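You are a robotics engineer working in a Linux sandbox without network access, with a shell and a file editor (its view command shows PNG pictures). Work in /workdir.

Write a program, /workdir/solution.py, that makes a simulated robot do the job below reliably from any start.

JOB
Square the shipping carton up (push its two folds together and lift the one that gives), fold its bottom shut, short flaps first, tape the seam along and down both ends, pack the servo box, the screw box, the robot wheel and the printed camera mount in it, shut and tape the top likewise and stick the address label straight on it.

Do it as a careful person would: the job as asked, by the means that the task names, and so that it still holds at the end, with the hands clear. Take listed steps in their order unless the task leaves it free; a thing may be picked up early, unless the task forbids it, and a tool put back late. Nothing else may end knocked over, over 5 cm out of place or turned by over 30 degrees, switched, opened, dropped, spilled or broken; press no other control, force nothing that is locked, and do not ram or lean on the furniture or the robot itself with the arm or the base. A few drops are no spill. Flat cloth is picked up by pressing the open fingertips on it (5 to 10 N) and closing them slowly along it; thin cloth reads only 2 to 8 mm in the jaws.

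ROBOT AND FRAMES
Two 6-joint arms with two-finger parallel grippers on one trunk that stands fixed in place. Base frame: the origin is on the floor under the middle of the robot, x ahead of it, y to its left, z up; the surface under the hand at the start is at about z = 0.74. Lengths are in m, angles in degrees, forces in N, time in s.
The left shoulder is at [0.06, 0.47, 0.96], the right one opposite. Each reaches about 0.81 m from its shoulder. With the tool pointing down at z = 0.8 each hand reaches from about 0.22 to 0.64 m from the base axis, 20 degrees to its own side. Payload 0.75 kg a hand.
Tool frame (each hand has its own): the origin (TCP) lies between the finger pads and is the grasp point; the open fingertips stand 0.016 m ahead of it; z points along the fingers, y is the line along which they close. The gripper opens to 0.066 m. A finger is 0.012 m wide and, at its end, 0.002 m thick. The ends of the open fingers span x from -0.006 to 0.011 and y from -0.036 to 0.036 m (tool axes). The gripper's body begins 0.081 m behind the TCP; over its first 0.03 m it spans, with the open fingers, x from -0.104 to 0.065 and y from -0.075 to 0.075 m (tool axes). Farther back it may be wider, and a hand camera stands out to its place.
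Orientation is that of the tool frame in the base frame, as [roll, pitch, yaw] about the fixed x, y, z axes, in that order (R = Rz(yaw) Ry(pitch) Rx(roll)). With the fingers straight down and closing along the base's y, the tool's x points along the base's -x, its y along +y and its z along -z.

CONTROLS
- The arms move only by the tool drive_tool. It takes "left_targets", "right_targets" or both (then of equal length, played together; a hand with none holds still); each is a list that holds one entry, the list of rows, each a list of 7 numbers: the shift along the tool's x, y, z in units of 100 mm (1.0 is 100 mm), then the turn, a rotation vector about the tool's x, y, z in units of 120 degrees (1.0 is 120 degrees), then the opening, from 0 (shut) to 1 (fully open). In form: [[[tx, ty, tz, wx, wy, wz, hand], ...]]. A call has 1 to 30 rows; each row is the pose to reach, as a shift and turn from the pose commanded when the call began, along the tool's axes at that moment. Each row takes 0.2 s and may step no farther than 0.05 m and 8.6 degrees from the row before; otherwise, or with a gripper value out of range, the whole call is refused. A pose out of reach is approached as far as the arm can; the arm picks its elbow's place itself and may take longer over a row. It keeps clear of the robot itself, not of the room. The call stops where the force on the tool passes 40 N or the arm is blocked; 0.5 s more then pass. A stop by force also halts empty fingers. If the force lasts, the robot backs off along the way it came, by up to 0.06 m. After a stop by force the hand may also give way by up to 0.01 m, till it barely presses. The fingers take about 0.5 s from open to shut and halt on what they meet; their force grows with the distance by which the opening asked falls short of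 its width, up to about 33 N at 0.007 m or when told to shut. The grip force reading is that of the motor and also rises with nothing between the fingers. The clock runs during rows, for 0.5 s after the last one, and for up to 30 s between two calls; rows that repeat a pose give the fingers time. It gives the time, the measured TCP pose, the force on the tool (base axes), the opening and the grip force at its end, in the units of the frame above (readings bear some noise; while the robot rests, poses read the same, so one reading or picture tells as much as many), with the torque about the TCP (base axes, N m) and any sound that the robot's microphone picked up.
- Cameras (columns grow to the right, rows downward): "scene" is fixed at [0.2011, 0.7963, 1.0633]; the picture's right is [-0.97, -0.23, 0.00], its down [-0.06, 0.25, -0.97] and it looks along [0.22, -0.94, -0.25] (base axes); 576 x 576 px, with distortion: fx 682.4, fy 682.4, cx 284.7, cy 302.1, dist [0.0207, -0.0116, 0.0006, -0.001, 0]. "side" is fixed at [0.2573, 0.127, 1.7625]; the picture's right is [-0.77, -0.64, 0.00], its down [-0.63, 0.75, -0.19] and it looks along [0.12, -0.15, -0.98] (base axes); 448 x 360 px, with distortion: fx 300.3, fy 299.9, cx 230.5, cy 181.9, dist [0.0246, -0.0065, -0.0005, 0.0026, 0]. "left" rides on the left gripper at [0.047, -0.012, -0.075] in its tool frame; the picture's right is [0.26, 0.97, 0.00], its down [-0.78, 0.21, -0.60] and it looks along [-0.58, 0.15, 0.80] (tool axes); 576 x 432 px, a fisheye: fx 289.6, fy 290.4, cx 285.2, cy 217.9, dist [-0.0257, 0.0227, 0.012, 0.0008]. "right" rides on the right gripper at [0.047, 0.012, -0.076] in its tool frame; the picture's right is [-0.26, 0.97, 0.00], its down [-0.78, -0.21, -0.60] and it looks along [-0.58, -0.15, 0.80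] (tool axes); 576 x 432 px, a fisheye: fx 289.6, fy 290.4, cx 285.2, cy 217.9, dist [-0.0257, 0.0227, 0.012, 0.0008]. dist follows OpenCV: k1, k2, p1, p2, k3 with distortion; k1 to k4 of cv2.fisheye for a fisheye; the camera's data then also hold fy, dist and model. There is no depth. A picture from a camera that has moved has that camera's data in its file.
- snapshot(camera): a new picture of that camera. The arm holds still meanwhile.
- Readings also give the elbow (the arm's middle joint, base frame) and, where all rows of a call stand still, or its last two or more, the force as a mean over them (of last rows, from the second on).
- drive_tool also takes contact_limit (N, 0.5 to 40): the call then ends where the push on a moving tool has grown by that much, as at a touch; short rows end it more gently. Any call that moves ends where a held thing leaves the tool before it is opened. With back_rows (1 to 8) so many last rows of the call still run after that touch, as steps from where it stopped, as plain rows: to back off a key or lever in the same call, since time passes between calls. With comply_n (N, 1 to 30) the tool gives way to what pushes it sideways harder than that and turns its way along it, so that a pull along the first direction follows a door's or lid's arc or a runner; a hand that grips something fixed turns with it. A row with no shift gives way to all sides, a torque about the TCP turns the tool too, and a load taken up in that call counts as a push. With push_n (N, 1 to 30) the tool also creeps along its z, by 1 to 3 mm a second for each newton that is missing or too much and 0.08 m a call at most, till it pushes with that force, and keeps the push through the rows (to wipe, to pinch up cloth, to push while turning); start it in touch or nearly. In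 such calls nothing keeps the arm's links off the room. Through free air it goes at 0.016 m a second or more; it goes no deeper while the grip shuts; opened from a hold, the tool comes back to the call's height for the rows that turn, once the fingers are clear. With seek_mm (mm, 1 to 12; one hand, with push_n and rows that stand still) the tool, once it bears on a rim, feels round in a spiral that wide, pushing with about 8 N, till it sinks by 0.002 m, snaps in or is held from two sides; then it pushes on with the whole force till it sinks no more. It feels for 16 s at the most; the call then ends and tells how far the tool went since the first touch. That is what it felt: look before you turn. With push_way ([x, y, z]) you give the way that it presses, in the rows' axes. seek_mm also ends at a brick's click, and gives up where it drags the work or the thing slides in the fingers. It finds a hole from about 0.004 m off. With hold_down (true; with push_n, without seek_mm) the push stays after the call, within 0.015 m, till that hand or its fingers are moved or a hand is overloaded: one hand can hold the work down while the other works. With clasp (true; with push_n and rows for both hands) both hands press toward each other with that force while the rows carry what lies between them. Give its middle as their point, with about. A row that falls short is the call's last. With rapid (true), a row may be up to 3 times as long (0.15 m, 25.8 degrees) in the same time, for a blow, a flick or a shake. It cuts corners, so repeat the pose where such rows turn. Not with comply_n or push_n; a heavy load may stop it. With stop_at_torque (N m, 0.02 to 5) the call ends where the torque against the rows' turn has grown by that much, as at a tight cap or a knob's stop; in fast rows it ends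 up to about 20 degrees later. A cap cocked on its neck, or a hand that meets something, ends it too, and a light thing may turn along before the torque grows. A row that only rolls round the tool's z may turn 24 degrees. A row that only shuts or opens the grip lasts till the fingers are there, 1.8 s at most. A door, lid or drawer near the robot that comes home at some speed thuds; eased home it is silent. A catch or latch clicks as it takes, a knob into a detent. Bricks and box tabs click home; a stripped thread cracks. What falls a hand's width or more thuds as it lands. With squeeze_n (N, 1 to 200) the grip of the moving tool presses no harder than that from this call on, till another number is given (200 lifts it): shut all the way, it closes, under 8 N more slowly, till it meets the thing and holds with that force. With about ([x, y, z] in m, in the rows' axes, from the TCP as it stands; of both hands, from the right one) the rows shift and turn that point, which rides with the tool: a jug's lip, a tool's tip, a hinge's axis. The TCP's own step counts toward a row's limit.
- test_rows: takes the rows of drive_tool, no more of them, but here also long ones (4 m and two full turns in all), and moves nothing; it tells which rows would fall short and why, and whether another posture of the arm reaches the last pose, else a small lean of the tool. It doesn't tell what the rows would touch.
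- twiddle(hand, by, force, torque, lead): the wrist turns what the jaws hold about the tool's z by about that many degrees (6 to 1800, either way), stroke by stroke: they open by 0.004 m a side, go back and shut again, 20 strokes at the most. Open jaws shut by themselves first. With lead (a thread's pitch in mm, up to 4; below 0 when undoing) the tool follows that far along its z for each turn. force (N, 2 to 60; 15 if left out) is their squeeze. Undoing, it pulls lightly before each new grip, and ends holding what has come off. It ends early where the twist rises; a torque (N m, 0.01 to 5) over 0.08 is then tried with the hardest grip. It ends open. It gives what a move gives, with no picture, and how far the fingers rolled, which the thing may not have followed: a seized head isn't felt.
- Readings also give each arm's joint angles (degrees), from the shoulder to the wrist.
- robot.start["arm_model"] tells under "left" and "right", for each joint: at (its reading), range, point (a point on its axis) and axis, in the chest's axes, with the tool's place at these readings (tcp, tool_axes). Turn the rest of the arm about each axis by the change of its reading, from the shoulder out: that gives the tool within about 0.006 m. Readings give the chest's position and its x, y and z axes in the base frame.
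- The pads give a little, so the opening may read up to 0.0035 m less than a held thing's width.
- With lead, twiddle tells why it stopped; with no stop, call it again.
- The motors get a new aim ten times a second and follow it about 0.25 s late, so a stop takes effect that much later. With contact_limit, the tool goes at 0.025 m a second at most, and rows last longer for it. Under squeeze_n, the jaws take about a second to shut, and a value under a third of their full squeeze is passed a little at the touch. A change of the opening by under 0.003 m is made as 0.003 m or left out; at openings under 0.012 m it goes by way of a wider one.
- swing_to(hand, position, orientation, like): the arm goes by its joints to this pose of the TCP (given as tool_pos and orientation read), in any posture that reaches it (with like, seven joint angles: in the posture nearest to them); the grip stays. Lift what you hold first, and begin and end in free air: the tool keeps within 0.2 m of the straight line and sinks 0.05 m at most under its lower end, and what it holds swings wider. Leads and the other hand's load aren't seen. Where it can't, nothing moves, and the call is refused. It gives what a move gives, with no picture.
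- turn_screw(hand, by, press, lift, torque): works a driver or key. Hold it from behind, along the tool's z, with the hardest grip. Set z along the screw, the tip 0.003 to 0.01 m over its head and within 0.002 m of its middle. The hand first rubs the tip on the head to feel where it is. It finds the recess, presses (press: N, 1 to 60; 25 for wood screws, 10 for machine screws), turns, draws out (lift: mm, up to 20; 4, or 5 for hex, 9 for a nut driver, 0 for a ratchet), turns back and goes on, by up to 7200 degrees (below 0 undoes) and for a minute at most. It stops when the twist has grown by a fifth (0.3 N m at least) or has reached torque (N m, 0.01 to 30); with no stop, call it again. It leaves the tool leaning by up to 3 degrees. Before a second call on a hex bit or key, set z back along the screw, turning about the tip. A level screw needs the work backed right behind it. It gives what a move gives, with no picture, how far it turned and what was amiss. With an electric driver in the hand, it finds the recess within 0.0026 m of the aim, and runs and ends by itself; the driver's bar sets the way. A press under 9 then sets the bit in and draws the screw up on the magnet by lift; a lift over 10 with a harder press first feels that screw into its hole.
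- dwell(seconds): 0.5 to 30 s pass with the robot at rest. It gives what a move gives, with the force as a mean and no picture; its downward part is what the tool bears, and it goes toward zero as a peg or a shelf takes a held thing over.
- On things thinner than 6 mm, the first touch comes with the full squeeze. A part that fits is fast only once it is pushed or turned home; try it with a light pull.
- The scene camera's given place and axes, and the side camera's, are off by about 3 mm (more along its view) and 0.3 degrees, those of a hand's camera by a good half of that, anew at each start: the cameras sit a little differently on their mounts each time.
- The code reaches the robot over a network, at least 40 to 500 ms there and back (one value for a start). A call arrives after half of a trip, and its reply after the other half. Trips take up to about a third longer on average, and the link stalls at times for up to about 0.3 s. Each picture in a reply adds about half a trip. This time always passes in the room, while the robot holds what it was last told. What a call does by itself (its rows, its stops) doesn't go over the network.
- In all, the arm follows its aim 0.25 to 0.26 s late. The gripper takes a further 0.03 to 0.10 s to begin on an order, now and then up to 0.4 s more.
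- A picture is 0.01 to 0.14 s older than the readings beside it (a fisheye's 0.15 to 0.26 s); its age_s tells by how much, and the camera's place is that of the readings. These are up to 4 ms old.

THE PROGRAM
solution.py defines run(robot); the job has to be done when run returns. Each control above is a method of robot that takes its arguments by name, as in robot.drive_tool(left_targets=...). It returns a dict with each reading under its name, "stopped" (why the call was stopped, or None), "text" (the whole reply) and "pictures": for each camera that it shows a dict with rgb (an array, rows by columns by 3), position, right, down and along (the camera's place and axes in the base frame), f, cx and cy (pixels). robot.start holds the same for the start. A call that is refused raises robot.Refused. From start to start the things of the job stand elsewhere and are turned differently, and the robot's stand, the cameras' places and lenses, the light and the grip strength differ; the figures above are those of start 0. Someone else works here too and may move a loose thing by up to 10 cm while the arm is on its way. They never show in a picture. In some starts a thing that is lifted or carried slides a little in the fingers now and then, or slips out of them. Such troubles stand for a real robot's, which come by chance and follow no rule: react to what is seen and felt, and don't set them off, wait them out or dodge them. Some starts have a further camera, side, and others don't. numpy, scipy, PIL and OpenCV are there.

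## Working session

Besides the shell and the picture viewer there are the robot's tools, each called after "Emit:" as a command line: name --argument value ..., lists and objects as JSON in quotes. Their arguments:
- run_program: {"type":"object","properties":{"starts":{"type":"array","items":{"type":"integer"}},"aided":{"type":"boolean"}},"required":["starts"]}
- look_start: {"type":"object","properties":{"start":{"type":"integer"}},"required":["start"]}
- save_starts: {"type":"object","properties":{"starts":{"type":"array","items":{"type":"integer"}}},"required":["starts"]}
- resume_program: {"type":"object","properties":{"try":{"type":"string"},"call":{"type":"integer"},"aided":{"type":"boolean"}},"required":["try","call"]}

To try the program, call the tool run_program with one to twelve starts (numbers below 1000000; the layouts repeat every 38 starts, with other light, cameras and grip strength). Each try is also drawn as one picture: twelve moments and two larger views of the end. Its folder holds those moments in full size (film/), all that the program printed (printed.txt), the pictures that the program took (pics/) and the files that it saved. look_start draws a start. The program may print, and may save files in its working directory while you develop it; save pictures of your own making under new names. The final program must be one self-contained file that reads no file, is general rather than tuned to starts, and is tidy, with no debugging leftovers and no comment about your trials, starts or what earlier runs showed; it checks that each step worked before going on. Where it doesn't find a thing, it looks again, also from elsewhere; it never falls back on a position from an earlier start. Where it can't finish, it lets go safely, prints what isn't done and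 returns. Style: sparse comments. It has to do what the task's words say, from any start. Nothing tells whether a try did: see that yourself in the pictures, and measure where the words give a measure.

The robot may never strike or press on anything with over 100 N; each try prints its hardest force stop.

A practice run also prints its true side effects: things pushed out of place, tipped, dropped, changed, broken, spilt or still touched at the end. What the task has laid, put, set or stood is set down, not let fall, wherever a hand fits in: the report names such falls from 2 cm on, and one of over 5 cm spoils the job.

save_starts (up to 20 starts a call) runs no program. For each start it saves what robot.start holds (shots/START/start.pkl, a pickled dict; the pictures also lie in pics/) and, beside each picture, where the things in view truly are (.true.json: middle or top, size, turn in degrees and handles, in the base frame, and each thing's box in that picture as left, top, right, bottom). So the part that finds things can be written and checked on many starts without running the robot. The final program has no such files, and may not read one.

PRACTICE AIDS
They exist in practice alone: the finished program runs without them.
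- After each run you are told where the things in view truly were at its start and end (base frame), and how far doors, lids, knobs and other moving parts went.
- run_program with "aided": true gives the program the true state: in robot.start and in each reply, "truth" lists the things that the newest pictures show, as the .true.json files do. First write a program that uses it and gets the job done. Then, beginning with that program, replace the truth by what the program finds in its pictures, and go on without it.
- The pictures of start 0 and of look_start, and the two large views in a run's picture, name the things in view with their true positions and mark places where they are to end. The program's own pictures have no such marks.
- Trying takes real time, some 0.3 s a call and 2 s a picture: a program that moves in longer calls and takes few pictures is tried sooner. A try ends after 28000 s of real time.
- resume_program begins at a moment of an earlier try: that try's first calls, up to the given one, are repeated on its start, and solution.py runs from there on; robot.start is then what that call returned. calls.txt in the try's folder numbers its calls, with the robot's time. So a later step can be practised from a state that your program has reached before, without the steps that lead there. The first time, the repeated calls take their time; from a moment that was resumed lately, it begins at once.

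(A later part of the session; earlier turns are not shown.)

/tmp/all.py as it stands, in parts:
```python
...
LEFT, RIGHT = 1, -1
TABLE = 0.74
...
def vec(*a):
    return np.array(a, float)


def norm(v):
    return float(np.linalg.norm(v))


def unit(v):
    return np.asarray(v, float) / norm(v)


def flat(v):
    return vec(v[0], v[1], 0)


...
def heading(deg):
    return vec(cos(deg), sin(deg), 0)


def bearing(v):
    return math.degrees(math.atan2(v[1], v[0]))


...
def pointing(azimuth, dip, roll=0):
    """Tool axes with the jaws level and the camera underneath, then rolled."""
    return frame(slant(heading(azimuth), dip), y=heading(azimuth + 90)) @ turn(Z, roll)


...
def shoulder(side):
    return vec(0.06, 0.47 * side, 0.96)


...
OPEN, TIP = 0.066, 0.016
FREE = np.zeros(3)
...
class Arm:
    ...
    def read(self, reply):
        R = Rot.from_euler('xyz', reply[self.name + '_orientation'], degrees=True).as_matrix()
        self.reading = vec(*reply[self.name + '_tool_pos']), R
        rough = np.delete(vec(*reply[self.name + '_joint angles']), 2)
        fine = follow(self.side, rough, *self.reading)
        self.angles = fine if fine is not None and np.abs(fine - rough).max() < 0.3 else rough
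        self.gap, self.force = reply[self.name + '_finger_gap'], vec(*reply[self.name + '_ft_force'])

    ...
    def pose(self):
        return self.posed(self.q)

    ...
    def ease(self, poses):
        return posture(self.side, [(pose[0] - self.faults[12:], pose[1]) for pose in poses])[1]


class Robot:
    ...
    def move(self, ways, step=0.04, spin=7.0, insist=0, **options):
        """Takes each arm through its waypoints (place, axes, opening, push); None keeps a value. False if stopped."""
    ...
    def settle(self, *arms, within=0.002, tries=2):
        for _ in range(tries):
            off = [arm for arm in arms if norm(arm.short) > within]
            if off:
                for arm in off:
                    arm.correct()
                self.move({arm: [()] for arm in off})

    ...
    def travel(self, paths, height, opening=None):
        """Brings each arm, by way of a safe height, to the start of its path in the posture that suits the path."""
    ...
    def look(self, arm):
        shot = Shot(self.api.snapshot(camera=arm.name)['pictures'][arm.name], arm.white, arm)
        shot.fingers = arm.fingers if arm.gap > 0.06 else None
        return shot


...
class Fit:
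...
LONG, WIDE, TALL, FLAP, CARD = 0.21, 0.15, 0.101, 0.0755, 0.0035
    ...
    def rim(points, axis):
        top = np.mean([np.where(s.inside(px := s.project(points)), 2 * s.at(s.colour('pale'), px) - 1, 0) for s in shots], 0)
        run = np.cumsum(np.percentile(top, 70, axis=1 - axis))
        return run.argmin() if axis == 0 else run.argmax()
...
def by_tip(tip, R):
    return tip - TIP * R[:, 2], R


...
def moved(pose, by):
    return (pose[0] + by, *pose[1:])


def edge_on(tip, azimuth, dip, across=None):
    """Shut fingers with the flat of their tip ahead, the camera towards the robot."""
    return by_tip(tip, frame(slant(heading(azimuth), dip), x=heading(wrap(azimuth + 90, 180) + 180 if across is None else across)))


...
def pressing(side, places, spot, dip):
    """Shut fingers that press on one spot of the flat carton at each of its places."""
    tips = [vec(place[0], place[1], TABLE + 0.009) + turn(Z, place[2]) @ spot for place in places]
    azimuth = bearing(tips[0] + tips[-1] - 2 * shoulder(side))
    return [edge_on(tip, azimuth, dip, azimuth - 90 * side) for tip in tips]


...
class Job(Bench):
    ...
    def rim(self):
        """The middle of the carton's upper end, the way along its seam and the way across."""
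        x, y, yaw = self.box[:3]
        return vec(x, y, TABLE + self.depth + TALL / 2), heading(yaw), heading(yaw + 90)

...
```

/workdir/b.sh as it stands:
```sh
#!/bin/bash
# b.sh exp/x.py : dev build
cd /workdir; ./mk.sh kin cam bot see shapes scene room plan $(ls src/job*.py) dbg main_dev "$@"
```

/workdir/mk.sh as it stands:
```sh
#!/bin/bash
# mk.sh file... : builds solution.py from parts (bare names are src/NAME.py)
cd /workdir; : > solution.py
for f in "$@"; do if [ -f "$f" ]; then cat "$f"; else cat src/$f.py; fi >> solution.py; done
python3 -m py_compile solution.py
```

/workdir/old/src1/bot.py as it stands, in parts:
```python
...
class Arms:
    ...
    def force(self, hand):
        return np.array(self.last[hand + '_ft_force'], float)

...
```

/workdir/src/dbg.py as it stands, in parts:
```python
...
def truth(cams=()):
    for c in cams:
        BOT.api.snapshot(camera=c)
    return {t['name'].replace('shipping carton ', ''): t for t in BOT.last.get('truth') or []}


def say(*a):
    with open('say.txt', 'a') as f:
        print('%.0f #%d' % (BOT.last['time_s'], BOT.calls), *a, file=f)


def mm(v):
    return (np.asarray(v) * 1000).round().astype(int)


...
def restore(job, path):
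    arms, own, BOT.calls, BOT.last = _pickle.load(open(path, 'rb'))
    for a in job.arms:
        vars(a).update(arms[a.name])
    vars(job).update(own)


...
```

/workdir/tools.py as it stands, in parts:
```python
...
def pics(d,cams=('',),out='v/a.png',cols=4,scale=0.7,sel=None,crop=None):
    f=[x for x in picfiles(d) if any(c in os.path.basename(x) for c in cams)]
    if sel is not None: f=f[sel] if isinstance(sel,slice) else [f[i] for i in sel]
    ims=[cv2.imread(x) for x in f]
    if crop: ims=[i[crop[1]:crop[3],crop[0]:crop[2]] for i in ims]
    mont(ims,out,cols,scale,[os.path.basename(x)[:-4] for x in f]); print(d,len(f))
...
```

View /workdir/v/a.png

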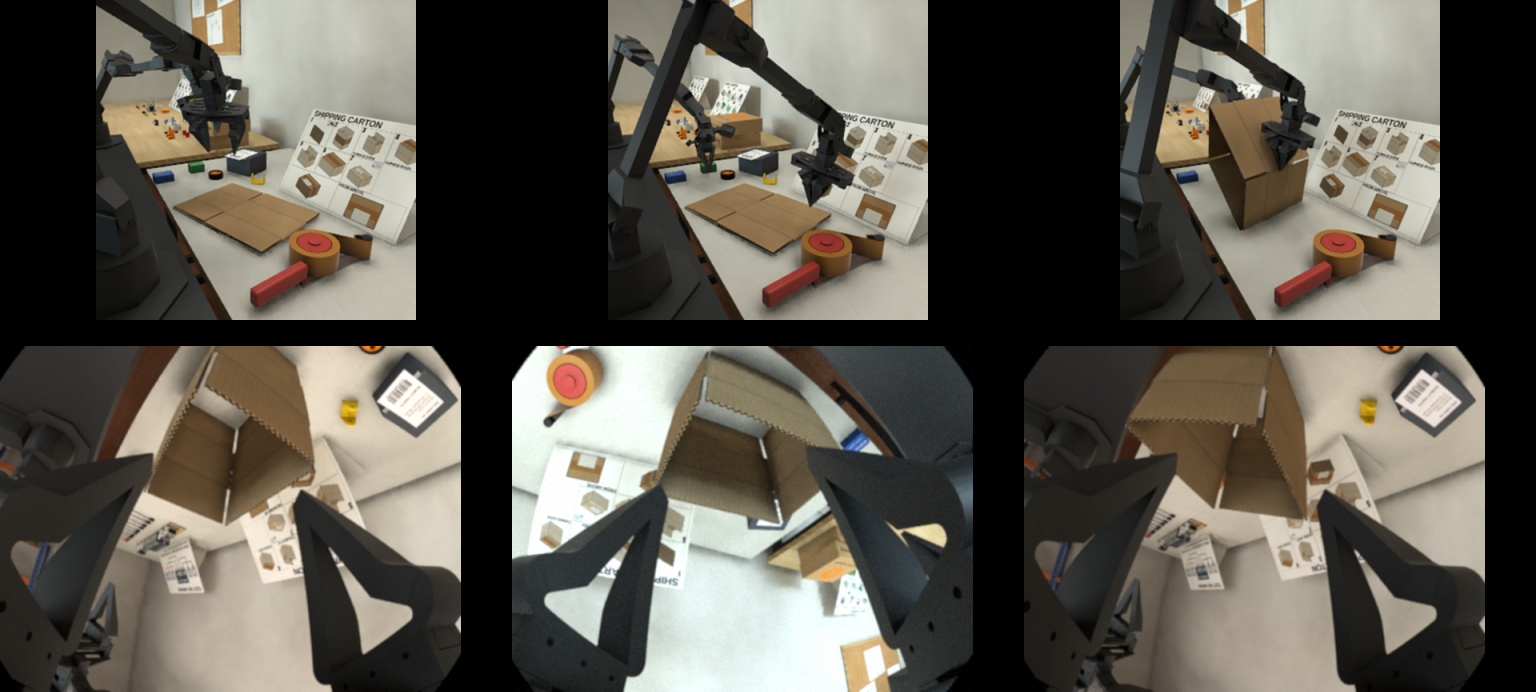

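```bash
cd /workdir && cat > exp/r2.py <<'EOF'


def run(robot):
    job = Job(robot); restore(job, '/workdir/runs/049_start7/ck_stood.pkl')
    bot = job.bot
    def at(arm, inward, height, force=0.0):
        way = u * arm.side
        return (*by_tip(top - (LONG / 2 - inward) * way + height * Z, pointing(bearing(way), 50)), 0.033, force * unit(height * way - inward * Z))
    top, u, w = job.rim()
    bot.travel({arm: [at(arm, -0.05, 0.1), at(arm, 0.04, -0.03)] for arm in job.arms}, job.height, 0.033)
    bot.move({arm: [at(arm, -0.045, 0.055)] for arm in job.arms}); bot.settle(*job.arms)
    truth(['scene']); bot.loud = True
    for p in ((-0.01, 0.05), (-0.003, 0.05), (0.002, 0.05, 1), (0.006, 0.05, 1), (0.01, 0.049, 2), (0.015, 0.048, 2), (0.02, 0.046, 3), (0.025, 0.043, 3)):
        bot.move({arm: [at(arm, *p)] for arm in job.arms}, step=0.012)
        T = truth(); say({k[:3] + k[-9:-5]: t['now'] for k, t in T.items() if 'now' in t})
        if p[0] in (0.006, 0.02): bot.look(job.left); bot.look(job.right); truth(['scene'])
EOF
./b.sh exp/r2.py
```

```text
(no output)
```

Emit:
resume_program --try "049_start7" --call 160 --aided true

```text
start 7: the program ran to its end; ended at 298 s after 18 calls; force stops 0; side effects: order left bottom is still touched; order right bottom is still touched; picture: runs/051_start7/film.png
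truly, at the start (base frame, m): shipping carton middle [0.399, -0.147, 0.742], turned -68.0 degrees; servo box middle [0.302, 0.04, 0.754], turned 161.0 degrees; shipping carton inside top [0.357, -0.164, 0.818], turned -68.0 degrees; screw box middle [0.402, 0.144, 0.756], turned -20.0 degrees; robot wheel middle [0.409, 0.03, 0.751], turned 21.0 degrees; printed camera mount middle [0.565, 0.007, 0.757], turned -36.0 degrees; address label middle [0.559, 0.131, 0.815], turned -65.0 degrees; shipping carton left bottom flap middle [0.309, -0.151, 0.748], turned to 0.0 degrees (shut 90.0, open 0.0); shipping carton front bottom flap middle [0.316, -0.181, 0.742], turned to 0.0 degrees (shut 90.0, open 0.0); shipping carton back bottom flap middle [0.372, -0.32, 0.751], turned to 0.0 degrees (shut 90.0, open 0.0); shipping carton left wall middle [0.387, -0.119, 0.748], turned to 2.0 degrees (shut 90.0, open 0.0); shipping carton back wall middle [0.455, -0.287, 0.751], turned to 178.0 degrees (shut 90.0, open 0.0); shipping carton right bottom flap middle [0.387, -0.346, 0.744], turned to -0.0 degrees (shut 90.0, open 0.0); shipping carton left top flap middle [0.466, -0.088, 0.748], turned to 0.0 degrees (shut 90.0, open 0.0); label feeder middle [0.582, 0.142, 0.777], turned -65.0 degrees; shipping carton front top flap middle [0.481, -0.114, 0.742], turned to 0.0 degrees (shut 90.0, open 0.0)
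truly, at the end (base frame, m): shipping carton middle [0.301, -0.137, 0.866], turned -39.0 degrees; servo box middle [0.266, 0.183, 0.754], turned 1.0 degrees; shipping carton inside top [0.349, -0.078, 0.911], turned -39.0 degrees; screw box middle [0.403, 0.225, 0.756], turned 180.0 degrees; robot wheel middle [0.447, 0.124, 0.751], turned -25.0 degrees; printed camera mount middle [0.565, 0.007, 0.757], turned -36.0 degrees; address label middle [0.559, 0.131, 0.815], turned -65.0 degrees; shipping carton left bottom flap middle [0.295, -0.06, 0.951], turned to 4.2 degrees (shut 90.0, open 0.0); shipping carton right bottom flap middle [0.458, -0.189, 0.951], turned to 4.4 degrees (shut 90.0, open 0.0); shipping carton front bottom flap middle [0.301, -0.138, 0.955], turned to -0.9 degrees (shut 90.0, open 0.0); shipping carton left wall middle [0.295, -0.057, 0.866], turned to 47.4 degrees (shut 90.0, open 0.0); shipping carton back bottom flap middle [0.452, -0.111, 0.955], turned to -1.0 degrees (shut 90.0, open 0.0); shipping carton right wall middle [0.459, -0.192, 0.866], turned to 47.4 degrees (shut 90.0, open 0.0); shipping carton back wall middle [0.452, -0.112, 0.866], turned to 132.6 degrees (shut 90.0, open 0.0); shipping carton left top flap middle [0.295, -0.057, 0.782], turned to 0.0 degrees (shut 90.0, open 0.0); shipping carton right top flap middle [0.459, -0.192, 0.782], turned to -0.0 degrees (shut 90.0, open 0.0)
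truly, parts that move: shipping carton left bottom flap turns from 90 (shut) to 0 (open) degrees: 0 at the start, 0 to 9.4 on the way, 4.2 at the end; shipping carton front bottom flap turns from 90 (shut) to 0 (open) degrees: 0 at the start, -0.9 to 0.4 on the way, -0.9 at the end; shipping carton back bottom flap turns from 90 (shut) to 0 (open) degrees: 0 at the start, -8.6 to 0.6 on the way, -1 at the end; shipping carton left wall turns from 90 (shut) to 0 (open) degrees: 2 at the start, 2 to 135 on the way, 47.4 at the end; shipping carton back wall turns from 90 (shut) to 0 (open) degrees: 178 at the start, 45 to 178 on the way, 132.6 at the end; shipping carton right bottom flap turns from 90 (shut) to 0 (open) degrees: -0 at the start, -0 to 9.8 on the way, 4.4 at the end; shipping carton left top flap turns from 90 (shut) to 0 (open) degrees: 0 at the start, 0 to 0 on the way, 0 at the end; shipping carton front top flap turns from 90 (shut) to 0 (open) degrees: 0 at the start, 0 to 1.6 on the way, 1.6 at the end
```

```bash
cd /workdir && cut -c1-200 runs/051_start7/say.txt; python3 -c "
from tools import *
pics('runs/051_start7',sel=slice(-6,None),cols=3,scale=0.8)"
```

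```text
287 #165   mv  l short [ 1  0 -1] F [-5.  8. -1.] gap 0.0329 r short [ 0 -1  1] F [-7. -2. -0.] gap 0.0329 [0.282, -0.133, 0.866] -81.0 lw=84 
287 #165 {'rigttom': -0.0, 'lefttom': 0.4, 'lefleft': 83.8, 'rigight': 83.8, 'bacttom': 0.6, 'frottom': 0.4, 'bacback': 96.2, 'lef top': 0.0, 'rig top': -0.0}
288 #166   mv  l short [-2 -2  0] F [-6.  7. -1.] gap 0.0329 r short [-2  0  1] F [-4. -2. -1.] gap 0.0329 [0.284, -0.136, 0.866] -78.0 lw=84 
288 #166 {'lefttom': 1.2, 'rigttom': 1.1, 'lefleft': 83.8, 'rigight': 83.8, 'bacttom': 0.6, 'frottom': 0.4, 'bacback': 96.2, 'lef top': 0.0, 'rig top': -0.0}
289 #167   mv  l short [-3 -1  1] F [-6.  9. -1.] gap 0.0329 r short [-3  1  0] F [-5. -4. -2.] gap 0.0329 [0.283, -0.14, 0.866] -75.0 lbf=6 lw=84 rbf=5 
289 #167 {'lefttom': 5.7, 'rigttom': 4.8, 'lefleft': 83.6, 'rigight': 83.6, 'bacttom': 0.6, 'frottom': 0.4, 'bacback': 96.4, 'lef top': 0.0, 'rig top': -0.0}
290 #168   mv  l short [-4 -3  0] F [-6. 11. -1.] gap 0.0329 r short [-4  2  0] F [-4. -5. -0.] gap 0.0329 [0.283, -0.14, 0.866] -74.0 lbf=8 lw=83 rbf=8 
290 #168 {'rigttom': 7.7, 'lefttom': 8.1, 'lefleft': 83.0, 'rigight': 82.9, 'bacttom': 0.6, 'frottom': 0.4, 'bacback': 97.1, 'lef top': 0.0, 'rig top': -0.0}
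293 #172   mv  l short [-4 -2  1] F [-6. 10.  0.] gap 0.0329 r short [-5  1 -2] F [-8. -4. -1.] gap 0.0329 [0.29, -0.14, 0.866] -66.0 lbf=9 lw=75 rbf=10 
293 #172 {'lefttom': 9.4, 'rigttom': 9.8, 'lefleft': 74.7, 'rigight': 74.7, 'frottom': -0.0, 'bacttom': -0.1, 'bacback': 105.3, 'lef top': 0.0, 'rig top': -0.0}
294 #173   mv  l short [-1  0  0] F [-5.  9.  0.] gap 0.0329 r short [-2 -1 -2] F [-6. -4.  0.] gap 0.0329 [0.3, -0.138, 0.866] -50.0 lbf=5 lw=58 rbf=5 
294 #173 {'lefttom': 5.2, 'rigttom': 5.0, 'lefleft': 58.1, 'frottom': -0.5, 'rigight': 58.1, 'bacttom': -0.4, 'bacback': 121.9, 'lef top': 0.0, 'rig top': -0.0}
295 #174   mv  l short [1 1 0] F [-5.  9.  0.] gap 0.0329 r short [-2 -3 -2] F [-4. -3.  1.] gap 0.0329 [0.301, -0.137, 0.866] -44.0 lbf=5 lw=52 rbf=5 
295 #174 {'lefttom': 4.7, 'rigttom': 4.8, 'frottom': -0.8, 'lefleft': 52.1, 'bacttom': -0.9, 'rigight': 52.1, 'bacback': 127.9, 'lef top': 0.0, 'rig top': -0.0}
297 #178   mv  l short [0 0 1] F [-6.  9. -2.] gap 0.0329 r short [-3 -3 -3] F [-0. -2.  4.] gap 0.0329 [0.301, -0.137, 0.866] -39.0 lbf=4 lw=48 rbf=4 
297 #178 {'lefttom': 4.2, 'rigttom': 4.4, 'frottom': -0.9, 'lefleft': 47.5, 'bacttom': -1.0, 'rigight': 47.5, 'bacback': 132.5, 'lef top': 0.0, 'rig top': -0.0}
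runs/051_start7 6
```

View /workdir/v/a.png

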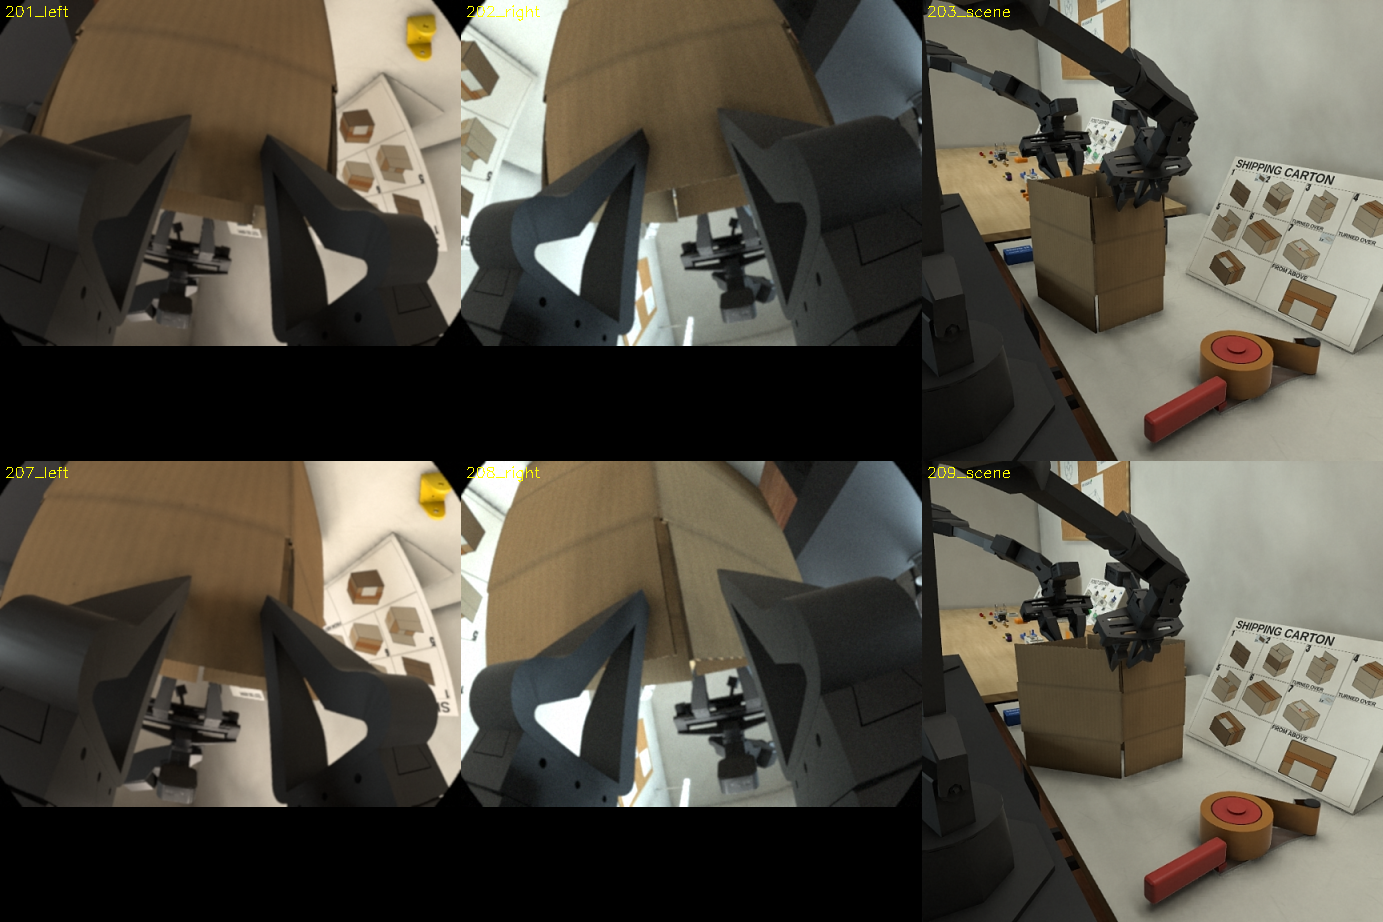

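```bash
cd /workdir && cat > exp/r2.py <<'EOF'


def run(robot):
    job = Job(robot); restore(job, '/workdir/runs/050_start7/ck_laid.pkl')
    bot, left, right = job.bot, job.left, job.right
    truth(['scene'])
    place = job.flat; u, w = heading(place[2]), heading(place[2] + 90); c = vec(*place[:2], TABLE + 0.009)
    pin = pressing(LEFT, [place, place], vec(-0.05, 0, 0), 55)[0]
    bot.travel({left: [moved(pin, 0.02 * Z), pin]}, 0.9, 0); bot.move({left: [(*pin, None, -20 * Z)]}, step=0.01)
    for name, spot, R, gap in (('edge60 wall', (0.2, 0), edge_on(c, 0, 60, -90)[1], 0), ('point40 wall', (0.2, 0), pointing(10, 40), 0.033), ('point40 flap', (0.2, 0.09), pointing(10, 40), 0.033),
                          ('edge60 flap', (0.2, 0.09), edge_on(c, 0, 60, -90)[1], 0), ('point90 wall', (0.2, 0), pointing(10, 90), 0.033), ('point125 wall', (0.2, -0.03), pointing(10, 120), 0.033)):
        tip = c + spot[0] * u + spot[1] * w
        t = unit(np.cross(Z, tip - shoulder(RIGHT))); K = 88 / norm(flat(tip - shoulder(RIGHT))) ** 2
        if right.ease([by_tip(tip, R)]) < 2: say('no reach', name); continue
        bot.travel({right: [by_tip(tip + 0.02 * Z, R)]}, 0.85, gap); bot.settle(right)
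        bot.move({right: [(*by_tip(tip, R), None, -10 * Z)]}, step=0.01)
        p0, c0, out = right.pose[0], truth()['shipping carton']['centre'], []
        for d in (0.003, 0.003, 0.006, 0.006, 0.01, 0.015, 0.02, 0.03, 0.04):
            bot.move({right: [by_tip(tip + d * t, R)]}, step=0.01)
            went = (right.pose[0] - p0) @ t
            out.append('%.1f/%.1f' % (went * 1000, (d - went) * K))
        say(name, 'Fz %.0f' % right.force[2], *out, 'carton', mm(np.array(truth()['shipping carton']['centre']) - c0))
        bot.move({right: [(*right.pose, None, FREE), moved(right.pose, 0.04 * Z)]}, step=0.02)
EOF
./b.sh exp/r2.py; cut -c1-150 runs/027_start1/printed.txt | head -14
```

```text
start t=94 box [ 0.39  -0.152  0.866] u -82.6/0.1 up -90.3 bw=83 lw=97 rw=97
swing left margin 31 [ 48.  15.  82.  28.  52. -46.]
swing right margin 41 [   3.    3.   98.   40.   85. -101.]
(-0.035, 0.05) t=101 box [ 0.391 -0.153  0.866] u -83.1 tilt 0.0 lw=97 | l [-0. -2.  4.] r [1. 2. 2.] 
(0.0, 0.05) t=102 box [ 0.39  -0.15   0.866] u -83.6 tilt 0.0 lbf=2 lw=95 | l [ 1. -4. 11.] r [2. 3. 4.] 
(0.025, 0.043) t=103 box [ 0.39  -0.151  0.866] u -84.4 tilt 0.0 lbf=23 lw=94 rbf=16 | l [ -8. -11.   9.] r [-6. 17.  4.] 
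(0.043, 0.022) t=104 box [ 0.387 -0.143  0.866] u -86.1 tilt 0.0 bbf=-3 lbf=57 lw=95 rbf=40 | l [ -9. -12.   6.] r [-10.  16.  -0.] 
(0.047, 0.0) t=105 box [ 0.388 -0.144  0.866] u -86.4 tilt 0.0 bbf=-3 fbf=-2 lbf=77 lw=93 rbf=76 | l [-9. -7. -2.] r [-12.  11.  -9.] 
(0.043, -0.025) t=106 box [ 0.385 -0.145  0.866] u -84.6 tilt 0.0 lbf=110 lw=92 rbf=131 | l [-0.  1. -2.] r [ 1. -3. -2.] 
(0.04, -0.035) t=107 box [ 0.385 -0.145  0.866] u -84.6 tilt 0.0 lbf=122 lw=92 rbf=130 | l [ 1.  2. -1.] r [ 1. -8. -9.] 
held t=113 box [ 0.385 -0.144  0.867] u -84.6 tilt 0.1 lbf=124 lw=92 rbf=130 | l [2. 2. 1.] r [ 1. -9. -9.] 
free t=115 box [ 0.38  -0.148  0.866] u -83.0 tilt 0.0 lbf=74 lw=92 rbf=78 | l [-1.  3. 21.] r [ 1.  0. 14.] 
(-0.045, 0.1) t=118 box [ 0.38  -0.148  0.866] u -82.6 tilt 0.0 lbf=74 lw=92 rbf=78 | l [ 0. -2. 11.] r [1. 2. 9.] 
(-0.045, 0.05) t=120 box [ 0.38  -0.148  0.866] u -82.6 tilt 0.0 lbf=74 lw=92 rbf=78 | l [-1. -2.  5.] r [2. 2. 4.] 
```

Emit:
resume_program --try "050_start7" --call 61 --aided true

```text
start 7: the program ran to its end; ended at 243 s after 87 calls; force stops 0; side effects: order left is still touched; picture: runs/052_start7/film.png
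truly, at the start (base frame, m): shipping carton middle [0.399, -0.147, 0.742], turned -68.0 degrees; servo box middle [0.302, 0.04, 0.754], turned 161.0 degrees; shipping carton inside top [0.357, -0.164, 0.818], turned -68.0 degrees; screw box middle [0.402, 0.144, 0.756], turned -20.0 degrees; robot wheel middle [0.409, 0.03, 0.751], turned 21.0 degrees; printed camera mount middle [0.565, 0.007, 0.757], turned -36.0 degrees; address label middle [0.559, 0.131, 0.815], turned -65.0 degrees; shipping carton left bottom flap middle [0.309, -0.151, 0.748], turned to 0.0 degrees (shut 90.0, open 0.0); shipping carton front bottom flap middle [0.316, -0.181, 0.742], turned to 0.0 degrees (shut 90.0, open 0.0); shipping carton back bottom flap middle [0.372, -0.32, 0.751], turned to 0.0 degrees (shut 90.0, open 0.0); shipping carton left wall middle [0.387, -0.119, 0.748], turned to 2.0 degrees (shut 90.0, open 0.0); shipping carton back wall middle [0.455, -0.287, 0.751], turned to 178.0 degrees (shut 90.0, open 0.0); shipping carton right bottom flap middle [0.387, -0.346, 0.744], turned to -0.0 degrees (shut 90.0, open 0.0); shipping carton left top flap middle [0.466, -0.088, 0.748], turned to 0.0 degrees (shut 90.0, open 0.0); label feeder middle [0.582, 0.142, 0.777], turned -65.0 degrees; shipping carton front top flap middle [0.481, -0.114, 0.742], turned to 0.0 degrees (shut 90.0, open 0.0)
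truly, at the end (base frame, m): shipping carton middle [0.399, -0.112, 0.742], turned -65.0 degrees; servo box middle [0.265, 0.183, 0.754], turned 0.0 degrees; shipping carton inside top [0.358, -0.131, 0.818], turned -65.0 degrees; screw box middle [0.404, 0.224, 0.756], turned -179.0 degrees; robot wheel middle [0.445, 0.123, 0.751], turned -24.0 degrees; printed camera mount middle [0.565, 0.007, 0.757], turned -36.0 degrees; address label middle [0.559, 0.131, 0.815], turned -65.0 degrees; shipping carton left wall middle [0.386, -0.085, 0.748], turned to 2.0 degrees (shut 90.0, open 0.0); shipping carton right wall middle [0.475, -0.275, 0.744], turned to 2.0 degrees (shut 90.0, open 0.0); shipping carton back wall middle [0.462, -0.248, 0.751], turned to 178.0 degrees (shut 90.0, open 0.0); shipping carton right bottom flap middle [0.398, -0.311, 0.744], turned to -0.0 degrees (shut 90.0, open 0.0); shipping carton back bottom flap middle [0.381, -0.285, 0.751], turned to 0.0 degrees (shut 90.0, open 0.0); shipping carton left bottom flap middle [0.309, -0.121, 0.748], turned to 0.2 degrees (shut 90.0, open 0.0); shipping carton left top flap middle [0.463, -0.049, 0.748], turned to 0.0 degrees (shut 90.0, open 0.0); shipping carton front bottom flap middle [0.318, -0.15, 0.742], turned to 0.0 degrees (shut 90.0, open 0.0); shipping carton front top flap middle [0.479, -0.074, 0.742], turned to 0.0 degrees (shut 90.0, open 0.0)
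truly, parts that move: shipping carton left bottom flap turns from 90 (shut) to 0 (open) degrees: 0 at the start, 0 to 0.4 on the way, 0.2 at the end; shipping carton front bottom flap turns from 90 (shut) to 0 (open) degrees: 0 at the start, 0 to 0 on the way, 0 at the end; shipping carton back bottom flap turns from 90 (shut) to 0 (open) degrees: 0 at the start, 0 to 0 on the way, 0 at the end; shipping carton left wall turns from 90 (shut) to 0 (open) degrees: 2 at the start, 2 to 2 on the way, 2 at the end; shipping carton back wall turns from 90 (shut) to 0 (open) degrees: 178 at the start, 178 to 178 on the way, 178 at the end; shipping carton right bottom flap turns from 90 (shut) to 0 (open) degrees: -0 at the start, -0 to -0 on the way, -0 at the end; shipping carton left top flap turns from 90 (shut) to 0 (open) degrees: 0 at the start, 0 to 0 on the way, 0 at the end; shipping carton front top flap turns from 90 (shut) to 0 (open) degrees: 0 at the start, 0 to 0 on the way, 0 at the end
```

```bash
cd /workdir && cut -c1-200 runs/052_start7/say.txt
```

```text
146 #77 edge60 wall Fz 10 -0.0/1.4 -0.2/1.4 -0.2/2.8 -0.3/2.8 -0.3/4.6 -0.2/6.8 0.4/8.8 6.4/10.6 16.9/10.4 carton [ 0 -1  0]
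164 #91 point40 wall Fz 17 3.0/0.0 2.9/0.0 6.0/-0.0 6.1/-0.0 9.5/0.2 15.4/-0.2 19.7/0.2 30.8/-0.4 41.3/-0.6 carton [0 0 0]
184 #106 point40 flap Fz 14 1.9/0.3 2.1/0.3 4.9/0.3 5.0/0.3 9.0/0.3 13.8/0.4 19.0/0.3 30.5/-0.1 41.0/-0.3 carton [0 0 0]
206 #120 edge60 flap Fz 13 0.2/0.9 0.3/0.9 0.5/1.7 0.6/1.7 0.9/2.8 1.1/4.3 1.3/5.8 2.0/8.7 4.5/11.0 carton [ 0 -1  0]
224 #134 point90 wall Fz 11 0.0/1.3 0.1/1.3 0.2/2.6 0.1/2.6 0.3/4.4 1.2/6.2 1.5/8.3 9.1/9.4 23.8/7.3 carton [0 1 0]
241 #147 point125 wall Fz 16 -0.0/1.6 -0.1/1.6 -0.0/3.1 0.0/3.1 0.0/5.2 0.1/7.7 0.3/10.2 1.0/15.0 1.9/19.7 carton [0 0 0]
```

```bash
cd /workdir && python3 - <<'EOF'
s=open('exp/r2.py').read()
a=s.index("    for name, spot"); b=s.index("        tip = c + spot")
s=s[:a]+"""    tests = [('+x %d' % d, (0.2, 0), pointing(10, d), 0.033) for d in (80, 72, 64, 56, 48)] + [('-x %d' % d, (0.2, 0), pointing(10, d, 180), 0.033) for d in (62, 56, 51, 46)]
    tests += [('edge %d' % d, (0.2, 0), edge_on(c, 0, d, -90)[1], 0) for d in (54, 48, 42)] + [('edge open %d' % d, (0.2, 0), edge_on(c, 0, d, -90)[1], 0.02) for d in (75, 62, 50)]
    for name, spot, R, gap in tests:
"""+s[b:]
s=s.replace("(0.003, 0.003, 0.006, 0.006, 0.01, 0.015, 0.02, 0.03, 0.04)","(0.01,)").replace("-10 * Z","-7 * Z").replace("say(name, 'Fz %.0f' % right.force[2]","say(name, 'z %.1f' % (1000 * (p0 + TIP * R[:, 2] - tip)[2]), 'Fz %.0f' % right.force[2]")
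open('exp/r2.py','w').write(s)
EOF
./b.sh exp/r2.py
```

```text
(no output)
```

Emit:
resume_program --try "050_start7" --call 61 --aided true

```text
start 7: the program ran to its end; ended at 244 s after 71 calls; force stops 0; side effects: order left is still touched; picture: runs/053_start7/film.png
truly, at the start (base frame, m): shipping carton middle [0.399, -0.147, 0.742], turned -68.0 degrees; servo box middle [0.302, 0.04, 0.754], turned 161.0 degrees; shipping carton inside top [0.357, -0.164, 0.818], turned -68.0 degrees; screw box middle [0.402, 0.144, 0.756], turned -20.0 degrees; robot wheel middle [0.409, 0.03, 0.751], turned 21.0 degrees; printed camera mount middle [0.565, 0.007, 0.757], turned -36.0 degrees; address label middle [0.559, 0.131, 0.815], turned -65.0 degrees; shipping carton left bottom flap middle [0.309, -0.151, 0.748], turned to 0.0 degrees (shut 90.0, open 0.0); shipping carton front bottom flap middle [0.316, -0.181, 0.742], turned to 0.0 degrees (shut 90.0, open 0.0); shipping carton back bottom flap middle [0.372, -0.32, 0.751], turned to 0.0 degrees (shut 90.0, open 0.0); shipping carton left wall middle [0.387, -0.119, 0.748], turned to 2.0 degrees (shut 90.0, open 0.0); shipping carton back wall middle [0.455, -0.287, 0.751], turned to 178.0 degrees (shut 90.0, open 0.0); shipping carton right bottom flap middle [0.387, -0.346, 0.744], turned to -0.0 degrees (shut 90.0, open 0.0); shipping carton left top flap middle [0.466, -0.088, 0.748], turned to 0.0 degrees (shut 90.0, open 0.0); label feeder middle [0.582, 0.142, 0.777], turned -65.0 degrees; shipping carton front top flap middle [0.481, -0.114, 0.742], turned to 0.0 degrees (shut 90.0, open 0.0)
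truly, at the end (base frame, m): shipping carton middle [0.403, -0.109, 0.742], turned -54.0 degrees; servo box middle [0.265, 0.183, 0.754], turned 0.0 degrees; shipping carton inside top [0.367, -0.135, 0.818], turned -54.0 degrees; screw box middle [0.404, 0.224, 0.756], turned -179.0 degrees; robot wheel middle [0.445, 0.123, 0.751], turned -24.0 degrees; printed camera mount middle [0.565, 0.007, 0.757], turned -36.0 degrees; address label middle [0.559, 0.131, 0.815], turned -65.0 degrees; shipping carton left wall middle [0.385, -0.085, 0.748], turned to 2.0 degrees (shut 90.0, open 0.0); shipping carton right bottom flap middle [0.441, -0.304, 0.744], turned to -0.1 degrees (shut 90.0, open 0.0); shipping carton back bottom flap middle [0.42, -0.282, 0.751], turned to 0.5 degrees (shut 90.0, open 0.0); shipping carton right wall middle [0.51, -0.254, 0.744], turned to 2.0 degrees (shut 90.0, open 0.0); shipping carton back wall middle [0.492, -0.23, 0.751], turned to 178.0 degrees (shut 90.0, open 0.0); shipping carton left top flap middle [0.453, -0.034, 0.748], turned to 0.0 degrees (shut 90.0, open 0.0); shipping carton left bottom flap middle [0.316, -0.135, 0.748], turned to 0.2 degrees (shut 90.0, open 0.0); shipping carton front top flap middle [0.474, -0.056, 0.742], turned to 0.0 degrees (shut 90.0, open 0.0); shipping carton front bottom flap middle [0.331, -0.162, 0.742], turned to 0.0 degrees (shut 90.0, open 0.0)
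truly, parts that move: shipping carton left bottom flap turns from 90 (shut) to 0 (open) degrees: 0 at the start, 0 to 0.4 on the way, 0.2 at the end; shipping carton front bottom flap turns from 90 (shut) to 0 (open) degrees: 0 at the start, 0 to 0.1 on the way, 0 at the end; shipping carton back bottom flap turns from 90 (shut) to 0 (open) degrees: 0 at the start, 0 to 0.5 on the way, 0.5 at the end; shipping carton left wall turns from 90 (shut) to 0 (open) degrees: 2 at the start, 2 to 2 on the way, 2 at the end; shipping carton back wall turns from 90 (shut) to 0 (open) degrees: 178 at the start, 178 to 178 on the way, 178 at the end; shipping carton right bottom flap turns from 90 (shut) to 0 (open) degrees: -0 at the start, -0.1 to -0 on the way, -0.1 at the end; shipping carton left top flap turns from 90 (shut) to 0 (open) degrees: 0 at the start, 0 to 0 on the way, 0 at the end; shipping carton front top flap turns from 90 (shut) to 0 (open) degrees: 0 at the start, 0 to 0 on the way, 0 at the end
```

```bash
cd /workdir && cut -c1-200 runs/053_start7/say.txt
```

```text
134 #67 +x 80 z 5.2 Fz 20 0.3/4.3 carton [0 0 0]
140 #71 +x 72 z 6.0 Fz 18 0.1/4.4 carton [0 0 0]
146 #75 +x 64 z 7.0 Fz 21 0.1/4.5 carton [0 0 0]
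154 #81 +x 56 z 8.3 Fz 15 0.4/4.3 carton [-1  0  0]
161 #85 +x 48 z 9.2 Fz 18 0.3/4.4 carton [0 0 0]
175 #90 -x 62 z 4.2 Fz 17 -0.2/4.6 carton [0 0 0]
181 #94 -x 56 z 4.7 Fz 15 0.3/4.4 carton [0 0 0]
188 #98 -x 51 z 4.7 Fz 19 0.4/4.3 carton [0 0 0]
194 #102 -x 46 z 5.1 Fz 16 0.1/4.4 carton [0 0 0]
205 #108 edge 54 z 4.0 Fz 16 0.2/4.4 carton [0 0 0]
213 #114 edge 48 z 4.1 Fz 14 0.1/4.5 carton [0 0 0]
221 #119 edge 42 z 4.3 Fz 10 0.3/4.4 carton [0 0 0]
229 #123 edge open 75 z 6.6 Fz 22 0.4/4.3 carton [0 0 0]
235 #127 edge open 62 z 8.3 Fz 22 0.1/4.5 carton [0 0 0]
242 #131 edge open 50 z 10.1 Fz 23 0.2/4.4 carton [-1  0  0]
```

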